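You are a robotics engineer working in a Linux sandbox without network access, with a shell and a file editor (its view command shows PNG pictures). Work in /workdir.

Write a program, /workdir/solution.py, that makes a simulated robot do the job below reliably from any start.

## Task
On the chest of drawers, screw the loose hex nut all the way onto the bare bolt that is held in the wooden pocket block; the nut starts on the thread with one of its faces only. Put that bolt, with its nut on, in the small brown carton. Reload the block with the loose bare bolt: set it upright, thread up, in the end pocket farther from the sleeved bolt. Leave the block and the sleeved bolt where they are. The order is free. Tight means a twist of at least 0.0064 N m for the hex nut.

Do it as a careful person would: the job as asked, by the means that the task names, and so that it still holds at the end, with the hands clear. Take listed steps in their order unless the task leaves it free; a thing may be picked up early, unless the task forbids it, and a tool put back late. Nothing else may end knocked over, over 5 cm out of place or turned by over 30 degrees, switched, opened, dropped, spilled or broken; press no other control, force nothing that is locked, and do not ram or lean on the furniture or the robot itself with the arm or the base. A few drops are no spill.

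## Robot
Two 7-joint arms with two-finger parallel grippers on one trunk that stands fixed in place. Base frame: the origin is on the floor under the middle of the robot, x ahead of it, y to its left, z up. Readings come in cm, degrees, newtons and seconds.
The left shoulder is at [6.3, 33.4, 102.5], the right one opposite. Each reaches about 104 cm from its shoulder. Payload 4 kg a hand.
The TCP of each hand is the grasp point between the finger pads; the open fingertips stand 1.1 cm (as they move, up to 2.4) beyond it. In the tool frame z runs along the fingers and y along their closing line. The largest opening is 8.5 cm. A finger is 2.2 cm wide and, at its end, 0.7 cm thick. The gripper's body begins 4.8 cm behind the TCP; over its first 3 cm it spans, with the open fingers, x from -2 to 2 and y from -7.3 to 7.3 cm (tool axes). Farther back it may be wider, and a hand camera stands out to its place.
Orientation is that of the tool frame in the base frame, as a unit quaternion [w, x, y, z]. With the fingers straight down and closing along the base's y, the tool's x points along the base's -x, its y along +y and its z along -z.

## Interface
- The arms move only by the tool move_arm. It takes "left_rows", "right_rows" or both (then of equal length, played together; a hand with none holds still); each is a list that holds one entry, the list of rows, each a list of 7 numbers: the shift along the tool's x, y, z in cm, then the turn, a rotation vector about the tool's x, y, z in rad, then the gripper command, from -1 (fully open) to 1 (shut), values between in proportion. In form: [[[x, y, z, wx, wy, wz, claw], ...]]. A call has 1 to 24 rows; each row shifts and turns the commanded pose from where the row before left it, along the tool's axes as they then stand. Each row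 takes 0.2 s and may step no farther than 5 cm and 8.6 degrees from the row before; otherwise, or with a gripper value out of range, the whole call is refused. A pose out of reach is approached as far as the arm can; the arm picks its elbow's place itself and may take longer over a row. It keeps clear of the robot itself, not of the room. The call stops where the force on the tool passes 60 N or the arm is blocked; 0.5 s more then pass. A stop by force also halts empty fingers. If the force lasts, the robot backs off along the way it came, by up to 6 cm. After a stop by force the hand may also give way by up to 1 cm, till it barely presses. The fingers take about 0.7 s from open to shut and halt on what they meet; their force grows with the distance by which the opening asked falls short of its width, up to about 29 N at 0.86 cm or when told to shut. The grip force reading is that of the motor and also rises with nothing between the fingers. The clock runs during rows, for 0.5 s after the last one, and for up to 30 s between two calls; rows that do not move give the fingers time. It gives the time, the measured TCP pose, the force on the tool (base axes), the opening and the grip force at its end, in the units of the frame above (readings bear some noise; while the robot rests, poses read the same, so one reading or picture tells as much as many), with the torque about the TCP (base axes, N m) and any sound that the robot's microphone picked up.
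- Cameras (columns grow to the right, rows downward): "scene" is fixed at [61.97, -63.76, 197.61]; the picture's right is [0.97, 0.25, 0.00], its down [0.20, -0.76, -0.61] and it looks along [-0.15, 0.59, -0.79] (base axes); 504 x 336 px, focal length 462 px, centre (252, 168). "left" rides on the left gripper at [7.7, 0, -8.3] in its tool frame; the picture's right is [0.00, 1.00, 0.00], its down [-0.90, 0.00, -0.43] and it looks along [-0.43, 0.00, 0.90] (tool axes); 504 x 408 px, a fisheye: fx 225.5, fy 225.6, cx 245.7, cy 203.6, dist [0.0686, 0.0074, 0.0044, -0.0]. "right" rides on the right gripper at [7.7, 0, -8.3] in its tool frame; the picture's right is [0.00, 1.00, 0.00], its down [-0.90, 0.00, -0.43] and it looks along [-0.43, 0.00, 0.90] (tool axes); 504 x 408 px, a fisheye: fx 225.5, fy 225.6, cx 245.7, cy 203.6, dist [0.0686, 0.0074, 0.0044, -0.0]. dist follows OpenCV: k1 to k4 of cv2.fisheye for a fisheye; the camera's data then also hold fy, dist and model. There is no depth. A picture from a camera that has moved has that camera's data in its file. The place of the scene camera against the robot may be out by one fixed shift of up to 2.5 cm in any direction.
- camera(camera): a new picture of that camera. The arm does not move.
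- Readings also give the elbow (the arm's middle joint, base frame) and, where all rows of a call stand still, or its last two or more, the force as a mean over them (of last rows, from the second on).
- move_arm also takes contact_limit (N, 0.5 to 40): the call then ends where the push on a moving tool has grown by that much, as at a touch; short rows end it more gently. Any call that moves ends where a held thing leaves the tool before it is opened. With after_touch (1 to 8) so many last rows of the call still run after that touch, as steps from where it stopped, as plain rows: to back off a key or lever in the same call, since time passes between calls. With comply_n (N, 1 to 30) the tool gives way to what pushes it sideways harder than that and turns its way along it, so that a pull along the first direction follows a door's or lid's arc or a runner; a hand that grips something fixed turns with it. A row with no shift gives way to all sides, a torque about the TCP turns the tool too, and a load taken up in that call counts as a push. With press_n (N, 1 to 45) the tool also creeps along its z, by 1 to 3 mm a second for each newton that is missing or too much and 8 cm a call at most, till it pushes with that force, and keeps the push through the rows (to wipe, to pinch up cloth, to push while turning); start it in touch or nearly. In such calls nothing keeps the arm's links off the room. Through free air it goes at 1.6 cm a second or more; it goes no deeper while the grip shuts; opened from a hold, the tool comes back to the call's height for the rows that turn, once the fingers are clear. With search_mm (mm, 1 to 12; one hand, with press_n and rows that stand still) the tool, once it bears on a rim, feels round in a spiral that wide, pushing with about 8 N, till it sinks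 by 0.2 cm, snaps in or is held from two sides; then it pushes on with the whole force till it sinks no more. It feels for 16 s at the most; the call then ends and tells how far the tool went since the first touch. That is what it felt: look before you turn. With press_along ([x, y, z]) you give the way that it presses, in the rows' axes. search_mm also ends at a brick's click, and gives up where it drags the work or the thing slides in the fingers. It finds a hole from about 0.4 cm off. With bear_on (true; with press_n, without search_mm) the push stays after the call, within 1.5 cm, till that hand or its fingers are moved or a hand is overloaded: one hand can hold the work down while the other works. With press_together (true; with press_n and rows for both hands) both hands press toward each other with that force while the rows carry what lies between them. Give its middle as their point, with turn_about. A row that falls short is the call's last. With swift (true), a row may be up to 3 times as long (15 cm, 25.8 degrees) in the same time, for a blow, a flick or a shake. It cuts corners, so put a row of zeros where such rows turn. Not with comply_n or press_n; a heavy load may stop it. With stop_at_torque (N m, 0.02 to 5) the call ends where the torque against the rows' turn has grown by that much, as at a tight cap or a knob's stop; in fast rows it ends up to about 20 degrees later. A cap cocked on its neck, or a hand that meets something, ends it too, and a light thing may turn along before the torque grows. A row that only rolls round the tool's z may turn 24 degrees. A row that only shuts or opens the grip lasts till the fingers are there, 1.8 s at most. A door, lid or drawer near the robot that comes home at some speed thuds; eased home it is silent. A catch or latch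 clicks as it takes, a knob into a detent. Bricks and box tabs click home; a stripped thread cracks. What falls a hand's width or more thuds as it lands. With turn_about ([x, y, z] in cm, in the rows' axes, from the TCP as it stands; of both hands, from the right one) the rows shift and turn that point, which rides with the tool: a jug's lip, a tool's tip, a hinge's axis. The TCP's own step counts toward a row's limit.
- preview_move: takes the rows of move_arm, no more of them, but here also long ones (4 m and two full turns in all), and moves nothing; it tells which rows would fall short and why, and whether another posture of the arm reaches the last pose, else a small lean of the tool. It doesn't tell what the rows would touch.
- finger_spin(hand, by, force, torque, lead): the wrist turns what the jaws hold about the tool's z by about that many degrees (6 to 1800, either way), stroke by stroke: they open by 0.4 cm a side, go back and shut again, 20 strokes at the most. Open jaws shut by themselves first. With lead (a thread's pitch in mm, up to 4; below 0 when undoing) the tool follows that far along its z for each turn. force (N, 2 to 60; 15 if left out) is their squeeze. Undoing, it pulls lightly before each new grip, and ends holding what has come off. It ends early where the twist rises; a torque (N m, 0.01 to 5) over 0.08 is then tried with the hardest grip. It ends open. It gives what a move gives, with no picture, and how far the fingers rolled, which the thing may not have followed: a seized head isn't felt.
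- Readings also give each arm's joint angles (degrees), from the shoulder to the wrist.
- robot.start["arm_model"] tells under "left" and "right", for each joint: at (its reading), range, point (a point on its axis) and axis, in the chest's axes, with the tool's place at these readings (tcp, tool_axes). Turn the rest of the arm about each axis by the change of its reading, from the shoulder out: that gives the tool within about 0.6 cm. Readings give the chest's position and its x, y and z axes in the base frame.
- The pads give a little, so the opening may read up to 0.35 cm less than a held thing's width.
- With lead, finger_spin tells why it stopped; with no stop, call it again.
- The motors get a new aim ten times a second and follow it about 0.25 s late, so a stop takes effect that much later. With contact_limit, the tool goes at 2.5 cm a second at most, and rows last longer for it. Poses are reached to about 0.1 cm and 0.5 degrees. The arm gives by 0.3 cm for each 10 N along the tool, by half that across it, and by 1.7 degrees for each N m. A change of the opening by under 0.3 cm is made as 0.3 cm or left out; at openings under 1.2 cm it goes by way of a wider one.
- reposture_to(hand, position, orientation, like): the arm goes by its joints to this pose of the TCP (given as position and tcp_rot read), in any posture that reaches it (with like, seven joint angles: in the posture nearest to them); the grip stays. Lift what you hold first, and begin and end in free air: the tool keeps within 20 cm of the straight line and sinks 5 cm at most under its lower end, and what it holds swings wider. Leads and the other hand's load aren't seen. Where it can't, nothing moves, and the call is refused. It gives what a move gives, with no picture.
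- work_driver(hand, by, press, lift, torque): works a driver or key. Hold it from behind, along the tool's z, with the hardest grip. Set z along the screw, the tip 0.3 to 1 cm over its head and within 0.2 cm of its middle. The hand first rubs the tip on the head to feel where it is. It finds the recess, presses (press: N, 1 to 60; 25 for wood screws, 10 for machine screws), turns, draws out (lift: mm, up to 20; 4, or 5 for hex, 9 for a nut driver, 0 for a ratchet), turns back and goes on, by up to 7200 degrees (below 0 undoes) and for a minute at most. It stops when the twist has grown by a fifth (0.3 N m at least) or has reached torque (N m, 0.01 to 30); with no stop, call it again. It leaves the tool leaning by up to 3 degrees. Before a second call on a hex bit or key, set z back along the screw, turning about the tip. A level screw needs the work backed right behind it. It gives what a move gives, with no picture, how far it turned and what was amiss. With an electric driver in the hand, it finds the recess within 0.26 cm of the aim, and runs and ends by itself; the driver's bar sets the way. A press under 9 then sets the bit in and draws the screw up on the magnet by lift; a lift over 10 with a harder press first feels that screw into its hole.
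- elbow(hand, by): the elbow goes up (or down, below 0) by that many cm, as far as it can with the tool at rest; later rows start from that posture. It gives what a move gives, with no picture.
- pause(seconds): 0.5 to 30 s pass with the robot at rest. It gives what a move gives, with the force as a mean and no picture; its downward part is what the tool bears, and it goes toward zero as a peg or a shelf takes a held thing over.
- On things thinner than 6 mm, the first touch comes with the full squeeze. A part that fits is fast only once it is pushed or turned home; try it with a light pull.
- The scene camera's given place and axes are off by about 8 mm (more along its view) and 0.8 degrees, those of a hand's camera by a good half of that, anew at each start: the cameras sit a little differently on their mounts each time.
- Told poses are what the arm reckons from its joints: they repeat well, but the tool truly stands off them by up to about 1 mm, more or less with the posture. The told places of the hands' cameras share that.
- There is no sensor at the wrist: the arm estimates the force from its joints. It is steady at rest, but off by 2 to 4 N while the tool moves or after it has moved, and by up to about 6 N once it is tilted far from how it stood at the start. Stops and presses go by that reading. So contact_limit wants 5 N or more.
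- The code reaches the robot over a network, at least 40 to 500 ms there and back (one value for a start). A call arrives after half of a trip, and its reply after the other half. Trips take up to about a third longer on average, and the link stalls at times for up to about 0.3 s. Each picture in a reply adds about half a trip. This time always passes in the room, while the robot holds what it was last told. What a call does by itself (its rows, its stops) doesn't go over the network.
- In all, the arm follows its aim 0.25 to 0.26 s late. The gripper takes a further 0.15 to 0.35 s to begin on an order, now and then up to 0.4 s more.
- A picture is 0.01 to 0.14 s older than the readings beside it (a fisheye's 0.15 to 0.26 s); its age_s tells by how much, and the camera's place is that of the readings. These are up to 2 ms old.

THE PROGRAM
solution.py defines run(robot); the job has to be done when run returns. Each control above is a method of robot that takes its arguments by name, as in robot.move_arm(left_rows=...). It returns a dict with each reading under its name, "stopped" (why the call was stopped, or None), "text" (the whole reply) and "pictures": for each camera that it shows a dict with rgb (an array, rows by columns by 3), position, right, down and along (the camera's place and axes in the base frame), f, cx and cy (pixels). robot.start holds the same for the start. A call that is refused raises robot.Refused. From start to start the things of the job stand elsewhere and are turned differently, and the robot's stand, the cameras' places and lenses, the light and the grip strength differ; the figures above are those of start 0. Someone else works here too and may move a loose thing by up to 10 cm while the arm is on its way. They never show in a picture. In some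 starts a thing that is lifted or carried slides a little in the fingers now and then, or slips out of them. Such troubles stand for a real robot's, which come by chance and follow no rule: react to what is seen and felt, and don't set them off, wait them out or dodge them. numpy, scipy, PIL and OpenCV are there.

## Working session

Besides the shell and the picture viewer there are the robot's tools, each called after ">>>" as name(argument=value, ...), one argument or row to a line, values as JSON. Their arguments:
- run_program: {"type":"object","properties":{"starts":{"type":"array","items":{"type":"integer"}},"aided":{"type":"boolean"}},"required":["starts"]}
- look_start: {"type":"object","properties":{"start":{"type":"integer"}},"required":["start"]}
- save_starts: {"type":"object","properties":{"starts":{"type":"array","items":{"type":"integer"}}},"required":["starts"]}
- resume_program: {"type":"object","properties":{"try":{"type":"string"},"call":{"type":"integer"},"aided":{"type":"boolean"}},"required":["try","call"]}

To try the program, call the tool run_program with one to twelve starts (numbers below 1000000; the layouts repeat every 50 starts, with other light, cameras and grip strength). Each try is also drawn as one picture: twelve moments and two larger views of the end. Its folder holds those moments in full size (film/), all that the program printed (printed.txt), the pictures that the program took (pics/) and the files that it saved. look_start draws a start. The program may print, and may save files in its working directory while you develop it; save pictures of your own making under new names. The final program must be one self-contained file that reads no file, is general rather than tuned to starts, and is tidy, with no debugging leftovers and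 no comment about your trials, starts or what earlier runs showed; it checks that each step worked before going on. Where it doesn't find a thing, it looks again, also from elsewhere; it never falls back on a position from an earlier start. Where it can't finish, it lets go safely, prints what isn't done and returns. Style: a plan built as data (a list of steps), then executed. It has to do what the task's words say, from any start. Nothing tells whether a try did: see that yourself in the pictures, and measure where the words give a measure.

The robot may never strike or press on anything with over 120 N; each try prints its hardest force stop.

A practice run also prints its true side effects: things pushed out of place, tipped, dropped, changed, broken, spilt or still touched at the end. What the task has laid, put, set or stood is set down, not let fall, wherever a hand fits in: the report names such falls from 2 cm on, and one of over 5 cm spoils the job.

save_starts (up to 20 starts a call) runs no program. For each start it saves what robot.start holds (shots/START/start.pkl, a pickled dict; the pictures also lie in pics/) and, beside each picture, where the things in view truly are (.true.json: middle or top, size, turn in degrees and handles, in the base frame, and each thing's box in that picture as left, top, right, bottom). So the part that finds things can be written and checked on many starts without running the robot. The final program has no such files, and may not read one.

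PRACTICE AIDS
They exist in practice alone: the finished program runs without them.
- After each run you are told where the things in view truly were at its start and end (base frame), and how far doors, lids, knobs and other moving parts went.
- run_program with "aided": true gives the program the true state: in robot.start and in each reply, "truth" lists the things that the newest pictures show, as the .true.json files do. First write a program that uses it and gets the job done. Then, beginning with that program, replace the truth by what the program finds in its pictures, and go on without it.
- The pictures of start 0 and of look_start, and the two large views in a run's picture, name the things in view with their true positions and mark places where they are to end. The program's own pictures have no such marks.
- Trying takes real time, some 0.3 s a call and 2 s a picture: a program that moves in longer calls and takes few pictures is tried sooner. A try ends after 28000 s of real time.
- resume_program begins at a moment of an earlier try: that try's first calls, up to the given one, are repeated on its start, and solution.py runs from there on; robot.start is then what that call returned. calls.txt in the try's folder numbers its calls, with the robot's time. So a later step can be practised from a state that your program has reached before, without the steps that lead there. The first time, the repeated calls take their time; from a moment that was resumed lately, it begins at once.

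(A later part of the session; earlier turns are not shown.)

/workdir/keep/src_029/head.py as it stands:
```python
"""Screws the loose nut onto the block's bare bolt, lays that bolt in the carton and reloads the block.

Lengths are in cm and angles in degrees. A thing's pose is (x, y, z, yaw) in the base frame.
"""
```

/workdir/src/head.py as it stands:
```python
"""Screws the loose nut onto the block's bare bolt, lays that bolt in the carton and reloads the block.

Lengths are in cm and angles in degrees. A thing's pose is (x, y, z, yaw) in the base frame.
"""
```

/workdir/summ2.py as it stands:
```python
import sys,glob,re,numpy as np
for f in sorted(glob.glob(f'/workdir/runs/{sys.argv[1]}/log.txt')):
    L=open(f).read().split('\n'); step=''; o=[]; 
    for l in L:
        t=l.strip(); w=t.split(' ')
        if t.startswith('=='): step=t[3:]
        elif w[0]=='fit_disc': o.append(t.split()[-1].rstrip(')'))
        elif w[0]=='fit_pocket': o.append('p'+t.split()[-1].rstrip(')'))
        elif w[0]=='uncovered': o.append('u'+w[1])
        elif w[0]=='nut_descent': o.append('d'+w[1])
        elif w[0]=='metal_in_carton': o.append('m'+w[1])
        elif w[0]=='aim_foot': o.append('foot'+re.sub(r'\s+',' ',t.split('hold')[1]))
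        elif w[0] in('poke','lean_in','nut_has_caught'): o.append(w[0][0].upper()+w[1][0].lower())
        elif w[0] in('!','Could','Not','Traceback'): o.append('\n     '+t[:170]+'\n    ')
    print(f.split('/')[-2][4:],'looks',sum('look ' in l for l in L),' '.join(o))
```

>>> run_program(
  starts=[520,534,521,523,513,503,508,537,547,504,525,529],
)

```text
start 520: the program ran to its end; ended at 518 s after 206 calls; force stops 0; side effects: none; picture: runs/029_start520/film.png
truly, at the start (base frame, cm): cone bolt middle [68.2, -14.5, 99.4], turned 135.0 degrees; small carton middle [64.0, 16.9, 97.5], turned 45.0 degrees; cone bolt middle [62.5, -23.6, 95.5], turned -45.0 degrees; first pocket of the block top [68.2, -14.5, 96.2], turned 135.0 degrees; flat washer middle [57.6, -3.9, 102.1], turned -165.0 degrees; expansion sleeve middle [57.6, -3.9, 99.5], turned -165.0 degrees; pocket block middle [59.4, -5.6, 96.2], turned 135.0 degrees; hex nut middle [70.0, -2.1, 95.3], turned 45.0 degrees
truly, at the end (base frame, cm): cone bolt middle [64.2, 17.0, 96.0], turned -48.0 degrees; small carton middle [64.0, 16.9, 97.5], turned 45.0 degrees; cone bolt middle [68.9, -14.5, 99.4], turned 90.0 degrees; first pocket of the block top [68.8, -14.5, 96.2], turned 136.0 degrees; hex nut middle [62.2, 14.8, 96.1], turned -44.0 degrees; flat washer middle [58.0, -4.0, 102.0], turned -164.0 degrees; expansion sleeve middle [58.0, -4.0, 99.5], turned -164.0 degrees; sleeved and washered bolt middle [58.0, -4.0, 99.4], turned -164.0 degrees; pocket block middle [59.8, -5.8, 96.2], turned 136.0 degrees
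truly, parts that move: top chest drawer slides from 0 (shut) to 343 (open) mm: 0 at the start, 0 to 0 on the way, 0 at the end; desk fan speed dial turns from 0 (shut) to 120 (open) degrees: 0 at the start, 0 to 0 on the way, 0 at the end; desk fan vanes turns from 0 (shut) to 180 (open) degrees: 0 at the start, 0 to 0 on the way, 0 at the end; second chest drawer slides from 0 (shut) to 343 (open) mm: 0 at the start, 0 to 0 on the way, 0 at the end
The job is done.

start 534: the program ran to its end; ended at 466 s after 190 calls; force stops 0; side effects: none; picture: runs/029_start534/film.png
truly, at the start (base frame, cm): cone bolt middle [68.2, -7.4, 99.4], turned 135.0 degrees; small carton middle [74.7, 16.5, 97.5], turned -40.0 degrees; cone bolt middle [62.5, -16.6, 95.5], turned -45.0 degrees; first pocket of the block top [68.2, -7.4, 96.2], turned 135.0 degrees; flat washer middle [57.6, 3.2, 102.1], turned -165.0 degrees; expansion sleeve middle [57.6, 3.2, 99.5], turned -165.0 degrees; pocket block middle [59.4, 1.4, 96.2], turned 135.0 degrees; hex nut middle [70.0, 4.9, 95.3], turned 45.0 degrees
truly, at the end (base frame, cm): cone bolt middle [75.1, 16.4, 96.0], turned -49.0 degrees; small carton middle [74.7, 16.5, 97.5], turned -40.0 degrees; cone bolt middle [68.2, -7.5, 99.4], turned 93.0 degrees; first pocket of the block top [68.2, -7.4, 96.2], turned 135.0 degrees; flat washer middle [57.6, 3.2, 102.0], turned -165.0 degrees; expansion sleeve middle [57.6, 3.2, 99.5], turned -165.0 degrees; sleeved and washered bolt middle [57.6, 3.2, 99.4], turned -165.0 degrees; pocket block middle [59.4, 1.4, 96.2], turned 135.0 degrees
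truly, parts that move: top chest drawer slides from 0 (shut) to 343 (open) mm: 0 at the start, 0 to 0 on the way, 0 at the end; desk fan speed dial turns from 0 (shut) to 120 (open) degrees: 0 at the start, 0 to 0 on the way, 0 at the end; desk fan vanes turns from 0 (shut) to 180 (open) degrees: 0 at the start, 0 to 0 on the way, 0 at the end; second chest drawer slides from 0 (shut) to 343 (open) mm: 0 at the start, 0 to 0 on the way, 0 at the end
The job is done.

start 521: the program ran to its end; ended at 460 s after 212 calls; force stops 0; side effects: none; picture: runs/029_start521/film.png
truly, at the start (base frame, cm): cone bolt middle [64.7, -3.9, 99.4], turned 135.0 degrees; small carton middle [65.0, 28.8, 97.5], turned 80.0 degrees; cone bolt middle [59.0, -13.0, 95.5], turned -45.0 degrees; first pocket of the block top [64.7, -3.9, 96.2], turned 135.0 degrees; flat washer middle [54.1, 6.7, 102.1], turned -165.0 degrees; expansion sleeve middle [54.1, 6.7, 99.5], turned -165.0 degrees; pocket block middle [55.9, 4.9, 96.2], turned 135.0 degrees; hex nut middle [66.5, 8.5, 95.3], turned 45.0 degrees
truly, at the end (base frame, cm): cone bolt middle [65.5, 28.6, 96.0], turned -113.0 degrees; small carton middle [65.0, 28.8, 97.5], turned 80.0 degrees; cone bolt middle [64.9, -3.7, 99.4], turned 90.0 degrees; first pocket of the block top [64.9, -3.8, 96.2], turned 135.0 degrees; flat washer middle [54.2, 6.8, 102.0], turned -165.0 degrees; expansion sleeve middle [54.2, 6.8, 99.5], turned -165.0 degrees; sleeved and washered bolt middle [54.2, 6.8, 99.4], turned -165.0 degrees; hex nut middle [62.5, 29.2, 96.1], turned -100.0 degrees; pocket block middle [56.0, 5.0, 96.2], turned 135.0 degrees
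truly, parts that move: top chest drawer slides from 0 (shut) to 343 (open) mm: 0 at the start, 0 to 0 on the way, 0 at the end; desk fan speed dial turns from 0 (shut) to 120 (open) degrees: 0 at the start, 0 to 0 on the way, 0 at the end; desk fan vanes turns from 0 (shut) to 180 (open) degrees: 0 at the start, 0 to 0 on the way, 0 at the end; second chest drawer slides from 0 (shut) to 343 (open) mm: 0 at the start, 0 to 0 on the way, 0 at the end
The job is done.

start 523: the program ran to its end; ended at 455 s after 199 calls; force stops 0; side effects: none; picture: runs/029_start523/film.png
truly, at the start (base frame, cm): cone bolt middle [68.2, -14.5, 99.4], turned 135.0 degrees; small carton middle [54.0, 20.2, 97.5], turned -135.0 degrees; cone bolt middle [62.5, -23.6, 95.5], turned -45.0 degrees; first pocket of the block top [68.2, -14.5, 96.2], turned 135.0 degrees; flat washer middle [57.6, -3.9, 102.1], turned -165.0 degrees; expansion sleeve middle [57.6, -3.9, 99.5], turned -165.0 degrees; pocket block middle [59.4, -5.6, 96.2], turned 135.0 degrees; hex nut middle [70.0, -2.1, 95.3], turned 45.0 degrees
truly, at the end (base frame, cm): cone bolt middle [54.1, 20.2, 96.0], turned -47.0 degrees; small carton middle [54.0, 20.2, 97.5], turned -135.0 degrees; cone bolt middle [68.2, -14.5, 99.4], turned 89.0 degrees; first pocket of the block top [68.2, -14.5, 96.2], turned 135.0 degrees; hex nut middle [52.1, 17.9, 96.1], turned -42.0 degrees; flat washer middle [57.6, -3.9, 102.0], turned -165.0 degrees; expansion sleeve middle [57.6, -3.9, 99.5], turned -165.0 degrees; sleeved and washered bolt middle [57.6, -3.9, 99.4], turned -165.0 degrees; pocket block middle [59.4, -5.7, 96.2], turned 135.0 degrees
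truly, parts that move: top chest drawer slides from 0 (shut) to 343 (open) mm: 0 at the start, 0 to 0 on the way, 0 at the end; desk fan speed dial turns from 0 (shut) to 120 (open) degrees: 0 at the start, 0 to 0 on the way, 0 at the end; desk fan vanes turns from 0 (shut) to 180 (open) degrees: 0 at the start, 0 to 0 on the way, 0 at the end; second chest drawer slides from 0 (shut) to 343 (open) mm: 0 at the start, 0 to 0 on the way, 0 at the end
The job is done.

start 513: the program ran to its end; ended at 462 s after 207 calls; force stops 0; side effects: none; picture: runs/029_start513/film.png
truly, at the start (base frame, cm): cone bolt middle [61.2, -14.5, 99.4], turned 135.0 degrees; small carton middle [63.6, 14.5, 97.5], turned 56.0 degrees; cone bolt middle [55.4, -23.6, 95.5], turned -45.0 degrees; first pocket of the block top [61.2, -14.5, 96.2], turned 135.0 degrees; flat washer middle [50.6, -3.9, 102.1], turned -165.0 degrees; expansion sleeve middle [50.6, -3.9, 99.5], turned -165.0 degrees; pocket block middle [52.3, -5.6, 96.2], turned 135.0 degrees; hex nut middle [62.9, -2.1, 95.3], turned 45.0 degrees; desk fan plug middle [80.5, 9.8, 109.0], turned -45.0 degrees
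truly, at the end (base frame, cm): cone bolt middle [63.5, 13.7, 96.0], turned 59.0 degrees; small carton middle [63.6, 14.5, 97.5], turned 56.0 degrees; cone bolt middle [61.3, -14.7, 99.4], turned 89.0 degrees; first pocket of the block top [61.3, -14.6, 96.2], turned 135.0 degrees; hex nut middle [61.0, 15.3, 96.1], turned -124.0 degrees; flat washer middle [50.7, -4.0, 102.0], turned -165.0 degrees; expansion sleeve middle [50.7, -4.0, 99.5], turned -165.0 degrees; sleeved and washered bolt middle [50.7, -4.0, 99.4], turned -165.0 degrees; pocket block middle [52.5, -5.8, 96.2], turned 135.0 degrees
truly, parts that move: desk fan vanes turns from 0 (shut) to 180 (open) degrees: 0 at the start, 0 to 0 on the way, 0 at the end; top chest drawer slides from 0 (shut) to 343 (open) mm: 0 at the start, 0 to 0 on the way, 0 at the end; desk fan speed dial turns from 0 (shut) to 120 (open) degrees: 0 at the start, 0 to 0 on the way, 0 at the end; second chest drawer slides from 0 (shut) to 343 (open) mm: 0 at the start, 0 to 0 on the way, 0 at the end
The job is done.

start 503: the program ran to its end; ended at 451 s after 214 calls; force stops 0; side effects: none; picture: runs/029_start503/film.png
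truly, at the start (base frame, cm): cone bolt middle [71.8, -10.9, 99.4], turned 135.0 degrees; small carton middle [63.6, 24.7, 97.5], turned -15.0 degrees; cone bolt middle [66.0, -20.1, 95.5], turned -45.0 degrees; first pocket of the block top [71.8, -10.9, 96.2], turned 135.0 degrees; flat washer middle [61.2, -0.3, 102.1], turned -165.0 degrees; expansion sleeve middle [61.2, -0.3, 99.5], turned -165.0 degrees; pocket block middle [62.9, -2.1, 96.2], turned 135.0 degrees
truly, at the end (base frame, cm): cone bolt middle [63.9, 24.7, 96.0], turned -113.0 degrees; small carton middle [63.6, 24.7, 97.5], turned -15.0 degrees; cone bolt middle [71.7, -10.9, 99.4], turned 91.0 degrees; first pocket of the block top [71.8, -11.0, 96.2], turned 135.0 degrees; hex nut middle [61.0, 25.7, 96.1], turned -109.0 degrees; flat washer middle [61.2, -0.4, 102.0], turned -165.0 degrees; expansion sleeve middle [61.2, -0.4, 99.5], turned -165.0 degrees; sleeved and washered bolt middle [61.2, -0.4, 99.4], turned -165.0 degrees
truly, parts that move: top chest drawer slides from 0 (shut) to 343 (open) mm: 0 at the start, 0 to 0 on the way, 0 at the end; desk fan speed dial turns from 0 (shut) to 120 (open) degrees: 0 at the start, 0 to 0 on the way, 0 at the end; desk fan vanes turns from 0 (shut) to 180 (open) degrees: 0 at the start, 0 to 0 on the way, 0 at the end; second chest drawer slides from 0 (shut) to 343 (open) mm: 0 at the start, 0 to 0 on the way, 0 at the end
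The job is done.

start 508: the program ran to its end; ended at 474 s after 205 calls; force stops 0; side effects: none; picture: runs/029_start508/film.png
truly, at the start (base frame, cm): cone bolt middle [64.7, -10.9, 99.4], turned 135.0 degrees; small carton middle [59.8, 24.1, 97.5], turned -104.0 degrees; cone bolt middle [59.0, -20.1, 95.5], turned -45.0 degrees; first pocket of the block top [64.7, -10.9, 96.2], turned 135.0 degrees; flat washer middle [54.1, -0.3, 102.1], turned -165.0 degrees; expansion sleeve middle [54.1, -0.3, 99.5], turned -165.0 degrees; pocket block middle [55.9, -2.1, 96.2], turned 135.0 degrees; hex nut middle [66.5, 1.4, 95.3], turned 45.0 degrees
truly, at the end (base frame, cm): cone bolt middle [60.3, 24.3, 96.0], turned -19.0 degrees; small carton middle [59.8, 24.1, 97.5], turned -104.0 degrees; cone bolt middle [65.4, -10.8, 99.4], turned 89.0 degrees; first pocket of the block top [65.3, -10.8, 96.2], turned 136.0 degrees; hex nut middle [59.6, 21.3, 96.1], turned -12.0 degrees; flat washer middle [54.5, -0.4, 102.0], turned -164.0 degrees; expansion sleeve middle [54.5, -0.4, 99.5], turned -164.0 degrees; sleeved and washered bolt middle [54.5, -0.4, 99.4], turned -164.0 degrees; pocket block middle [56.3, -2.1, 96.2], turned 136.0 degrees
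truly, parts that move: top chest drawer slides from 0 (shut) to 343 (open) mm: 0 at the start, 0 to 0 on the way, 0 at the end; desk fan speed dial turns from 0 (shut) to 120 (open) degrees: 0 at the start, 0 to 0 on the way, 0 at the end; desk fan vanes turns from 0 (shut) to 180 (open) degrees: 0 at the start, 0 to 0 on the way, 0 at the end; second chest drawer slides from 0 (shut) to 343 (open) mm: 0 at the start, 0 to 0 on the way, 0 at the end
The job is done.

start 537: the program ran to its end; ended at 424 s after 193 calls; force stops 0; side effects: none; picture: runs/029_start537/film.png
truly, at the start (base frame, cm): cone bolt middle [64.7, -10.9, 99.4], turned 135.0 degrees; small carton middle [64.7, 16.6, 97.5], turned 72.0 degrees; cone bolt middle [59.0, -20.1, 95.5], turned -45.0 degrees; first pocket of the block top [64.7, -10.9, 96.2], turned 135.0 degrees; flat washer middle [54.1, -0.3, 102.1], turned -165.0 degrees; expansion sleeve middle [54.1, -0.3, 99.5], turned -165.0 degrees; pocket block middle [55.9, -2.1, 96.2], turned 135.0 degrees; hex nut middle [66.5, 1.4, 95.3], turned 45.0 degrees
truly, at the end (base frame, cm): cone bolt middle [64.9, 16.7, 96.0], turned -23.0 degrees; small carton middle [64.7, 16.6, 97.5], turned 72.0 degrees; cone bolt middle [64.8, -10.8, 99.4], turned 89.0 degrees; first pocket of the block top [64.8, -10.9, 96.2], turned 135.0 degrees; flat washer middle [54.2, -0.3, 102.0], turned -165.0 degrees; hex nut middle [64.0, 13.8, 96.1], turned -16.0 degrees; expansion sleeve middle [54.2, -0.3, 99.5], turned -165.0 degrees; sleeved and washered bolt middle [54.2, -0.3, 99.4], turned -165.0 degrees; pocket block middle [55.9, -2.1, 96.2], turned 135.0 degrees
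truly, parts that move: top chest drawer slides from 0 (shut) to 343 (open) mm: 0 at the start, 0 to 0 on the way, 0 at the end; desk fan speed dial turns from 0 (shut) to 120 (open) degrees: 0 at the start, 0 to 0 on the way, 0 at the end; desk fan vanes turns from 0 (shut) to 180 (open) degrees: 0 at the start, 0 to 0 on the way, 0 at the end; second chest drawer slides from 0 (shut) to 343 (open) mm: 0 at the start, 0 to 0 on the way, 0 at the end
The job is done.

start 547: the program ran to its end; ended at 474 s after 203 calls; force stops 0; side effects: none; picture: runs/029_start547/film.png
truly, at the start (base frame, cm): cone bolt middle [61.2, -7.4, 99.4], turned 135.0 degrees; small carton middle [64.3, 21.6, 97.5], turned -93.0 degrees; cone bolt middle [55.4, -16.5, 95.5], turned -45.0 degrees; first pocket of the block top [61.2, -7.4, 96.2], turned 135.0 degrees; flat washer middle [50.6, 3.2, 102.1], turned -165.0 degrees; expansion sleeve middle [50.6, 3.2, 99.5], turned -165.0 degrees; pocket block middle [52.3, 1.4, 96.2], turned 135.0 degrees; hex nut middle [62.9, 5.0, 95.3], turned 45.0 degrees
truly, at the end (base frame, cm): cone bolt middle [64.7, 21.6, 96.0], turned -104.0 degrees; small carton middle [64.3, 21.7, 97.5], turned -93.0 degrees; cone bolt middle [61.5, -7.5, 99.4], turned 92.0 degrees; first pocket of the block top [61.4, -7.5, 96.2], turned 135.0 degrees; flat washer middle [50.8, 3.1, 102.0], turned -165.0 degrees; hex nut middle [61.7, 21.6, 96.1], turned -90.0 degrees; expansion sleeve middle [50.8, 3.1, 99.5], turned -165.0 degrees; sleeved and washered bolt middle [50.8, 3.1, 99.4], turned -165.0 degrees; pocket block middle [52.6, 1.3, 96.2], turned 135.0 degrees
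truly, parts that move: desk fan vanes turns from 0 (shut) to 180 (open) degrees: 0 at the start, 0 to 0 on the way, 0 at the end; desk fan speed dial turns from 0 (shut) to 120 (open) degrees: 0 at the start, 0 to 0 on the way, 0 at the end; top chest drawer slides from 0 (shut) to 343 (open) mm: 0 at the start, 0 to 0 on the way, 0 at the end; second chest drawer slides from 0 (shut) to 343 (open) mm: 0 at the start, 0 to 0 on the way, 0 at the end
The job is done.

start 504: the program ran to its end; ended at 449 s after 205 calls; force stops 0; side effects: none; picture: runs/029_start504/film.png
truly, at the start (base frame, cm): cone bolt middle [57.6, -11.0, 99.4], turned 135.0 degrees; small carton middle [50.3, 28.4, 97.5], turned 36.0 degrees; cone bolt middle [51.9, -20.1, 95.5], turned -45.0 degrees; first pocket of the block top [57.6, -11.0, 96.2], turned 135.0 degrees; flat washer middle [47.0, -0.4, 102.1], turned -165.0 degrees; expansion sleeve middle [47.0, -0.4, 99.5], turned -165.0 degrees; pocket block middle [48.8, -2.1, 96.2], turned 135.0 degrees; hex nut middle [59.4, 1.4, 95.3], turned 45.0 degrees; desk fan plug middle [76.9, 13.3, 109.0], turned -45.0 degrees
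truly, at the end (base frame, cm): cone bolt middle [50.8, 28.2, 96.0], turned -64.0 degrees; small carton middle [50.3, 28.4, 97.5], turned 36.0 degrees; cone bolt middle [57.9, -11.0, 99.4], turned 90.0 degrees; first pocket of the block top [57.8, -10.9, 96.2], turned 135.0 degrees; hex nut middle [48.4, 26.3, 96.1], turned -52.0 degrees; flat washer middle [47.1, -0.4, 102.0], turned -165.0 degrees; expansion sleeve middle [47.1, -0.4, 99.5], turned -165.0 degrees; sleeved and washered bolt middle [47.1, -0.4, 99.4], turned -165.0 degrees; pocket block middle [48.9, -2.1, 96.2], turned 135.0 degrees; desk fan plug middle [76.9, 13.3, 109.0], turned -45.0 degrees
truly, parts that move: desk fan speed dial turns from 0 (shut) to 120 (open) degrees: 0 at the start, 0 to 0 on the way, 0 at the end; top chest drawer slides from 0 (shut) to 343 (open) mm: 0 at the start, 0 to 0 on the way, 0 at the end; desk fan vanes turns from 0 (shut) to 180 (open) degrees: 0 at the start, 0 to 0 on the way, 0 at the end; second chest drawer slides from 0 (shut) to 343 (open) mm: 0 at the start, 0 to 0 on the way, 0 at the end
The job is done.

start 525: the program ran to its end; ended at 434 s after 196 calls; force stops 0; side effects: none; picture: runs/029_start525/film.png
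truly, at the start (base frame, cm): cone bolt middle [64.7, -18.0, 99.4], turned 135.0 degrees; small carton middle [68.4, 13.5, 97.5], turned 111.0 degrees; cone bolt middle [59.0, -27.2, 95.5], turned -45.0 degrees; first pocket of the block top [64.7, -18.0, 96.2], turned 135.0 degrees; flat washer middle [54.1, -7.4, 102.1], turned -165.0 degrees; expansion sleeve middle [54.1, -7.4, 99.5], turned -165.0 degrees; pocket block middle [55.9, -9.2, 96.2], turned 135.0 degrees; hex nut middle [66.5, -5.6, 95.3], turned 45.0 degrees
truly, at the end (base frame, cm): cone bolt middle [68.7, 13.6, 96.0], turned -74.0 degrees; small carton middle [68.4, 13.5, 97.5], turned 111.0 degrees; cone bolt middle [64.8, -17.9, 99.4], turned 92.0 degrees; first pocket of the block top [64.7, -17.9, 96.2], turned 135.0 degrees; flat washer middle [54.1, -7.3, 102.0], turned -165.0 degrees; expansion sleeve middle [54.1, -7.3, 99.5], turned -165.0 degrees; sleeved and washered bolt middle [54.1, -7.3, 99.4], turned -165.0 degrees; pocket block middle [55.9, -9.1, 96.2], turned 135.0 degrees; hex nut middle [65.9, 12.5, 96.1], turned -69.0 degrees
truly, parts that move: top chest drawer slides from 0 (shut) to 343 (open) mm: 0 at the start, 0 to 0 on the way, 0 at the end; desk fan speed dial turns from 0 (shut) to 120 (open) degrees: 0 at the start, 0 to 0 on the way, 0 at the end; desk fan vanes turns from 0 (shut) to 180 (open) degrees: 0 at the start, 0 to 0 on the way, 0 at the end; second chest drawer slides from 0 (shut) to 343 (open) mm: 0 at the start, 0 to 0 on the way, 0 at the end
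The job is done.

start 529: the program ran to its end; ended at 446 s after 204 calls; force stops 0; side effects: none; picture: runs/029_start529/film.png
truly, at the start (base frame, cm): cone bolt middle [68.2, -7.4, 99.4], turned 135.0 degrees; small carton middle [61.8, 27.2, 97.5], turned 47.0 degrees; cone bolt middle [62.5, -16.5, 95.5], turned -45.0 degrees; first pocket of the block top [68.2, -7.4, 96.2], turned 135.0 degrees; flat washer middle [57.6, 3.2, 102.1], turned -165.0 degrees; expansion sleeve middle [57.6, 3.2, 99.5], turned -165.0 degrees; pocket block middle [59.4, 1.4, 96.2], turned 135.0 degrees
truly, at the end (base frame, cm): cone bolt middle [62.2, 26.9, 96.0], turned -49.0 degrees; small carton middle [61.8, 27.2, 97.5], turned 47.0 degrees; cone bolt middle [68.4, -7.4, 99.4], turned 91.0 degrees; first pocket of the block top [68.3, -7.4, 96.2], turned 135.0 degrees; hex nut middle [60.2, 24.7, 96.1], turned -41.0 degrees; flat washer middle [57.7, 3.2, 102.0], turned -165.0 degrees; expansion sleeve middle [57.7, 3.2, 99.5], turned -165.0 degrees; sleeved and washered bolt middle [57.7, 3.2, 99.4], turned -165.0 degrees; pocket block middle [59.5, 1.4, 96.2], turned 135.0 degrees
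truly, parts that move: top chest drawer slides from 0 (shut) to 343 (open) mm: 0 at the start, 0 to 0 on the way, 0 at the end; desk fan speed dial turns from 0 (shut) to 120 (open) degrees: 0 at the start, 0 to 0 on the way, 0 at the end; desk fan vanes turns from 0 (shut) to 180 (open) degrees: 0 at the start, 0 to 0 on the way, 0 at the end; second chest drawer slides from 0 (shut) to 343 (open) mm: 0 at the start, 0 to 0 on the way, 0 at the end
The job is done.
```

```bash
cd /workdir; python summ2.py '029*'; for d in runs/029*; do echo "${d:9}: $(sed -n '/== take the bolt/,$p' $d/log.txt | grep -E '^== |room|choose' | sed -E 's/^== (\w+).*/|\1/; s/ *room //; s/ *choose.*( h-?[0-9]+) t[0-9]+( r-?[0-9]+).*/=>\1\2/' | tr '\n' ';' | sed -E 's/\|lay;(([^;]*;){4})[^=]*=>/|lay;\1..=>/; s/\|measure;//; s/\|check.*//')"; done; grep -h "aim_foot tcp" runs/029*/log.txt | cut -c28-
```

```text
start503 looks 25 0.90 0.80 u0.00 Nt d0.43 d0.43 m2.39 p0.60 p0.40 foot[1.61 0.02 4.85]) Pt 0.92
start504 looks 21 0.95 0.81 u0.00 Nt d0.44 d0.44 m2.48 p0.72 p0.57 foot[ 1.69 -0.11 4.95]) Pf Pt Lt 0.94
start508 looks 21 0.93 0.81 u0.00 Nt d0.45 d0.43 m2.66 p0.69 p0.50 foot[1.61 0.01 4.8 ]) Pf Pt Lt 0.90
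start513 looks 21 0.89 0.79 u0.00 Nt d0.42 d0.44 m2.12 p0.67 p0.43 foot[ 1.67 -0.06 4.86]) Pf Pt Lt 0.86
start520 looks 21 0.88 0.81 u0.00 Nt d0.45 d0.45 m2.46 p0.65 p0.49 foot[1.59 0.08 4.82] P[ 68.25 -14.42 97.44] h45 t37 r180  Pf Pt Lt 0.88
start521 looks 22 0.92 0.84 u0.00 Nt d0.39 d0.39 m2.17 p0.71 p0.52 foot[ 1.55 -0.13 4.83]) Pf Pt Lt 0.93
start523 looks 21 0.94 0.79 u0.01 Nt d0.42 d0.41 m1.95 p0.72 p0.53 foot[1.56 0.02 4.77]) Pt 0.94
start525 looks 22 0.96 0.86 u0.00 Nt d0.42 d0.42 m2.13 p0.78 p0.53 foot[1.51 0.05 4.7 ]) Pt 0.93
start529 looks 21 0.92 0.84 u0.00 Nt d0.41 d0.41 m2.92 p0.80 p0.56 foot[ 1.46 -0.15 4.74]) Pf Pt Lt 0.93
start534 looks 22 0.91 0.87 u0.00 Nt d0.45 d0.45 m2.27 p0.73 p0.51 foot[1.51 0.16 4.7 ]) Pt 0.95
start537 looks 21 0.94 0.84 u0.00 Nt d0.49 d0.47 m2.21 p0.71 p0.58 foot[ 1.61 -0.03 4.82]) Pt 0.92
start547 looks 21 0.96 0.87 u0.00 Nt d0.40 d0.41 m2.42 p0.68 p0.53 foot[ 1.43 -0.01 4.59]) Pf Pt Lt 0.93
start503: |take;45 h-14 r0;45 h-9 r0;45 h-4 r0;45 h1 r0;45 h-34 r0;46 h-59 r0;45 h-14 r0;=> h-14 r0;|lay;8 h-16 r180;16 h-16 r-180;28 h74 r180;-1 h74 r-180;..=> h-16 r-180;|pick;37 h44 r0;37 h44 r0;=> h44 r0;|stand;49 h45 r180;-1 h45 r-180;49 h45 r180;=> h45 r180;
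start504: |take;27 h-21 r0;27 h-16 r0;27 h-11 r0;27 h-6 r0;27 h-41 r0;27 h-66 r0;27 h-21 r0;=> h-21 r0;|lay;28 h36 r180;-1 h36 r-180;-1 h-54 r180;28 h-54 r-180;..=> h36 r180;|pick;13 h46 r0;13 h46 r0;=> h46 r0;|stand;25 h45 r180;20 h45 r-180;25 h45 r180;=> h45 r180;
start508: |take;40 h-17 r0;40 h-12 r0;40 h-7 r0;40 h-2 r0;39 h-37 r0;40 h-62 r0;40 h-17 r0;=> h-17 r0;|lay;8 h-14 r180;8 h-14 r-180;30 h76 r180;-1 h76 r-180;..=> h76 r180;|pick;25 h45 r0;25 h45 r0;=> h45 r0;|stand;0 h44 r180;9 h44 r-180;9 h44 r-180;=> h44 r-180;
start513: |take;45 h-21 r0;46 h-16 r0;47 h-11 r0;47 h-6 r0;40 h-41 r0;46 h-66 r0;45 h-21 r0;=> h-21 r0;|lay;-1 h-34 r180;26 h-34 r-180;33 h56 r180;-1 h56 r-180;..=> h-34 r-180;|pick;20 h45 r0;20 h45 r0;=> h45 r0;|stand;30 h45 r180;15 h45 r-180;30 h45 r180;=> h45 r180;
start520: |take;48 h-18 r0;48 h-13 r0;48 h-8 r0;48 h-3 r0;48 h-38 r0;48 h-63 r0;48 h-18 r0;=> h-18 r0;|lay;35 h45 r180;-1 h45 r-180;-1 h-45 r180;38 h-45 r-180;..=> h45 r180;|pick;32 h44 r0;32 h44 r0;=> h44 r0;|stand;43 h45 r180;-1 h45 r-180;43 h45 r180;=> h45 r180;
start521: |take;39 h-13 r0;41 h-8 r0;42 h-3 r0;43 h2 r0;34 h-33 r0;42 h-58 r0;39 h-13 r0;=> h-13 r0;|lay;-1 h-10 r180;14 h-10 r-180;28 h80 r180;-1 h80 r-180;..=> h-10 r-180;|pick;25 h46 r0;25 h46 r0;=> h46 r0;|stand;36 h45 r180;-1 h45 r-180;36 h45 r180;=> h45 r180;
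start523: |take;34 h-18 r0;34 h-13 r0;34 h-8 r0;34 h-3 r0;34 h-38 r0;34 h-63 r0;34 h-18 r0;=> h-18 r0;|lay;33 h46 r180;-1 h46 r-180;-1 h-44 r180;33 h-44 r-180;..=> h46 r180;|pick;33 h46 r0;33 h46 r0;=> h46 r0;|stand;44 h45 r180;-1 h45 r-180;44 h45 r180;=> h45 r180;
start525: |take;53 h-21 r0;54 h-16 r0;54 h-11 r0;54 h-6 r0;50 h-41 r0;54 h-66 r0;53 h-21 r0;=> h-21 r0;|lay;40 h20 r180;-1 h20 r-180;-1 h-70 r180;37 h-70 r-180;..=> h20 r180;|pick;28 h45 r0;28 h45 r0;=> h45 r0;|stand;27 h45 r180;7 h45 r-180;27 h45 r180;=> h45 r180;
start529: |take;41 h-13 r0;41 h-8 r0;41 h-3 r0;41 h2 r0;41 h-33 r0;41 h-58 r0;41 h-13 r0;=> h-13 r0;|lay;37 h47 r180;-1 h47 r-180;-1 h-43 r180;37 h-43 r-180;..=> h47 r180;|pick;31 h45 r0;31 h45 r0;=> h45 r0;|stand;43 h45 r180;-1 h45 r-180;43 h45 r180;=> h45 r180;
start534: |take;47 h-13 r0;51 h-8 r0;55 h-3 r0;58 h2 r0;43 h-33 r0;54 h-58 r0;47 h-13 r0;=> h-13 r0;|lay;22 h50 r180;-1 h50 r-180;-1 h-40 r180;36 h-40 r-180;..=> h50 r180;|pick;32 h46 r0;32 h46 r0;=> h46 r0;|stand;43 h45 r180;-1 h45 r-180;43 h45 r180;=> h45 r180;
start537: |take;46 h-17 r0;47 h-12 r0;48 h-7 r0;48 h-2 r0;41 h-37 r0;48 h-62 r0;46 h-17 r0;=> h-17 r0;|lay;8 h-17 r180;9 h-17 r-180;21 h73 r180;-1 h73 r-180;..=> h73 r180;|pick;25 h45 r0;25 h45 r0;=> h45 r0;|stand;-1 h45 r180;8 h45 r-180;8 h45 r-180;=> h45 r-180;
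start547: |take;37 h-17 r0;41 h-12 r0;42 h-7 r0;43 h-2 r0;32 h-37 r0;42 h-62 r0;37 h-17 r0;=> h-17 r0;|lay;11 h-3 r180;-1 h-3 r-180;17 h87 r180;-1 h87 r-180;..=> h-3 r180;|pick;18 h45 r0;18 h45 r0;=> h45 r0;|stand;-1 h45 r180;16 h45 r-180;16 h45 r-180;=> h45 r-180;
ot tcp=[ 71.41 -13.46 102.06] gap=0.78 q=[30, 36, 42, 84, -70, 55, -98]
ot tcp=[ 57.34 -13.54 102.23] gap=0.76 q=[149, -19, 135, 111, -28, 22, -121]
ot tcp=[ 64.42 -13.46 102.04] gap=0.75 q=[140, -58, 86, 99, 71, 48, 160]
ot tcp=[ 60.72 -17.34 102.22] gap=0.76 q=[145, -24, 134, 105, -22, 26, -121]
ot tcp=[ 67.94 -16.99 102.08] gap=0.76 q=[32, 33, 49, 92, -73, 58, -90]
ot tcp=[ 64.33  -6.47 102.04] gap=0.76 q=[44, 30, 44, 95, -69, 45, -101]
ot tcp=[ 67.97 -17.13 101.81] gap=0.76 q=[35, 36, 55, 92, -77, 62, -88]
ot tcp=[ 64.4  -20.3  101.85] gap=0.78 q=[147, -28, 140, 99, -23, 30, -116]
ot tcp=[ 67.83 -10.09 101.9 ] gap=0.75 q=[37, 33, 43, 90, -70, 50, -98]
ot tcp=[ 67.92  -9.86 101.93] gap=0.75 q=[37, 33, 42, 91, -71, 50, -98]
ot tcp=[ 64.54 -13.5  102.08] gap=0.78 q=[139, -57, 88, 99, 69, 46, 162]
ot tcp=[ 60.9  -10.13 101.78] gap=0.75 q=[142, -53, 88, 104, 73, 44, 152]
```

View /workdir/runs/029_start534/film.png

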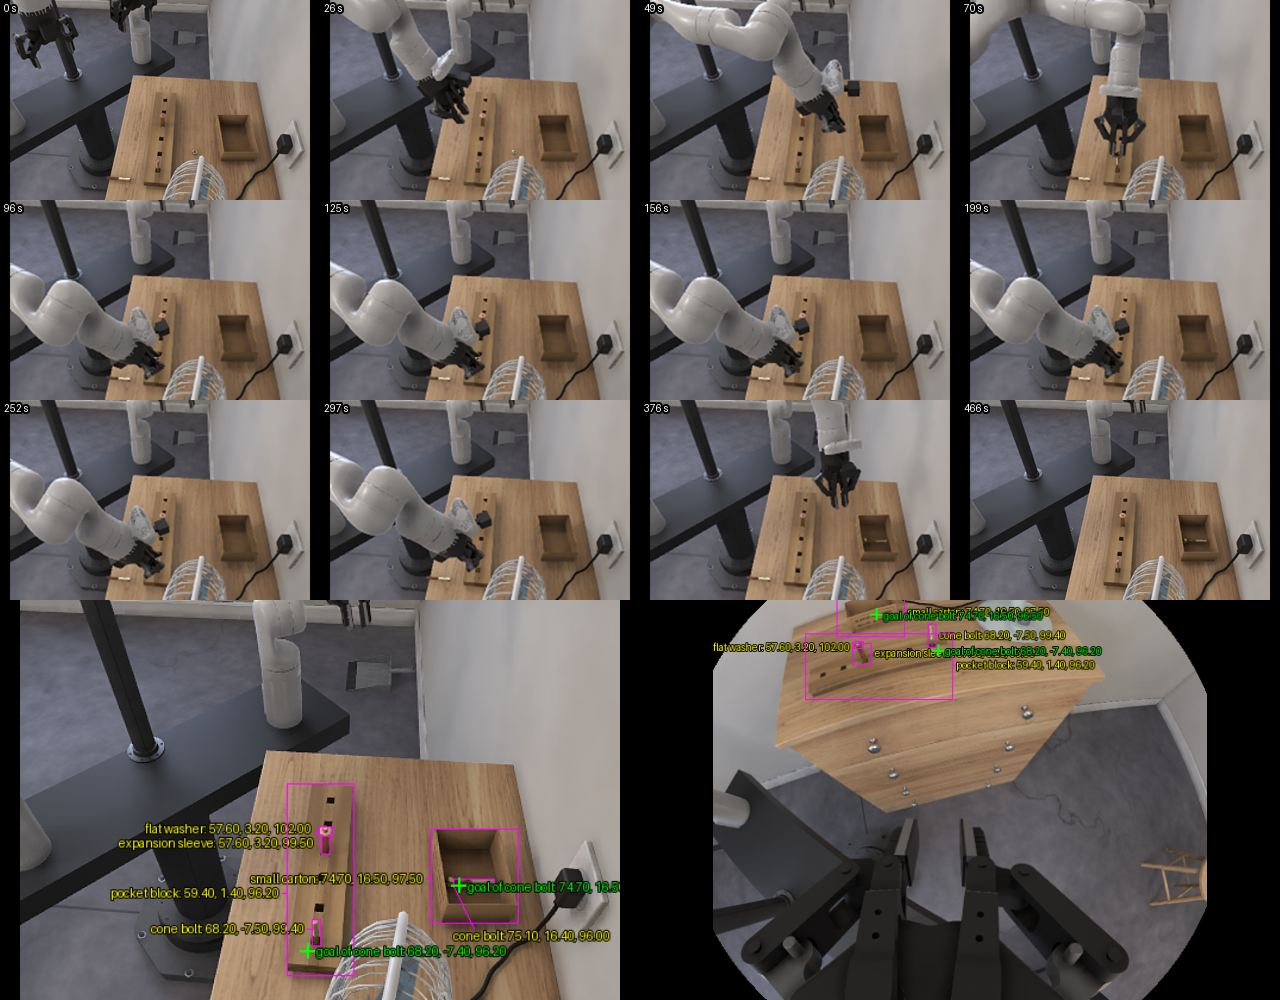

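```bash
cd /workdir && cat build.py && wc -l src/* && cat src/head.py src/motion.py src/view.py
```

```text
import sys,re
parts=[open('/workdir/src/head.py').read()]
for n in ('motion','view','block','nut','things','bench','job'):
    s=open(f'/workdir/src/{n}.py').read()
    parts.append(re.sub(r'^from src\.\w+ import \*\n+','',s))
out=parts[0].rstrip('\n')+'\n'+'\n\n'.join(p.rstrip('\n')+'\n' for p in parts[1:])
if len(sys.argv)>1: out+='\n\n'+open(f'/workdir/{sys.argv[1]}').read()
open('/workdir/solution.py','w').write(out); compile(out,'solution.py','exec'); print(len(out.split('\n')),'lines')
      0 src/__pycache__
    283 src/bench.py
    166 src/block.py
      4 src/head.py
    339 src/job.py
    203 src/motion.py
     57 src/nut.py
     97 src/things.py
    169 src/view.py
   1318 totalwc: src/__pycache__: Is a directory
```

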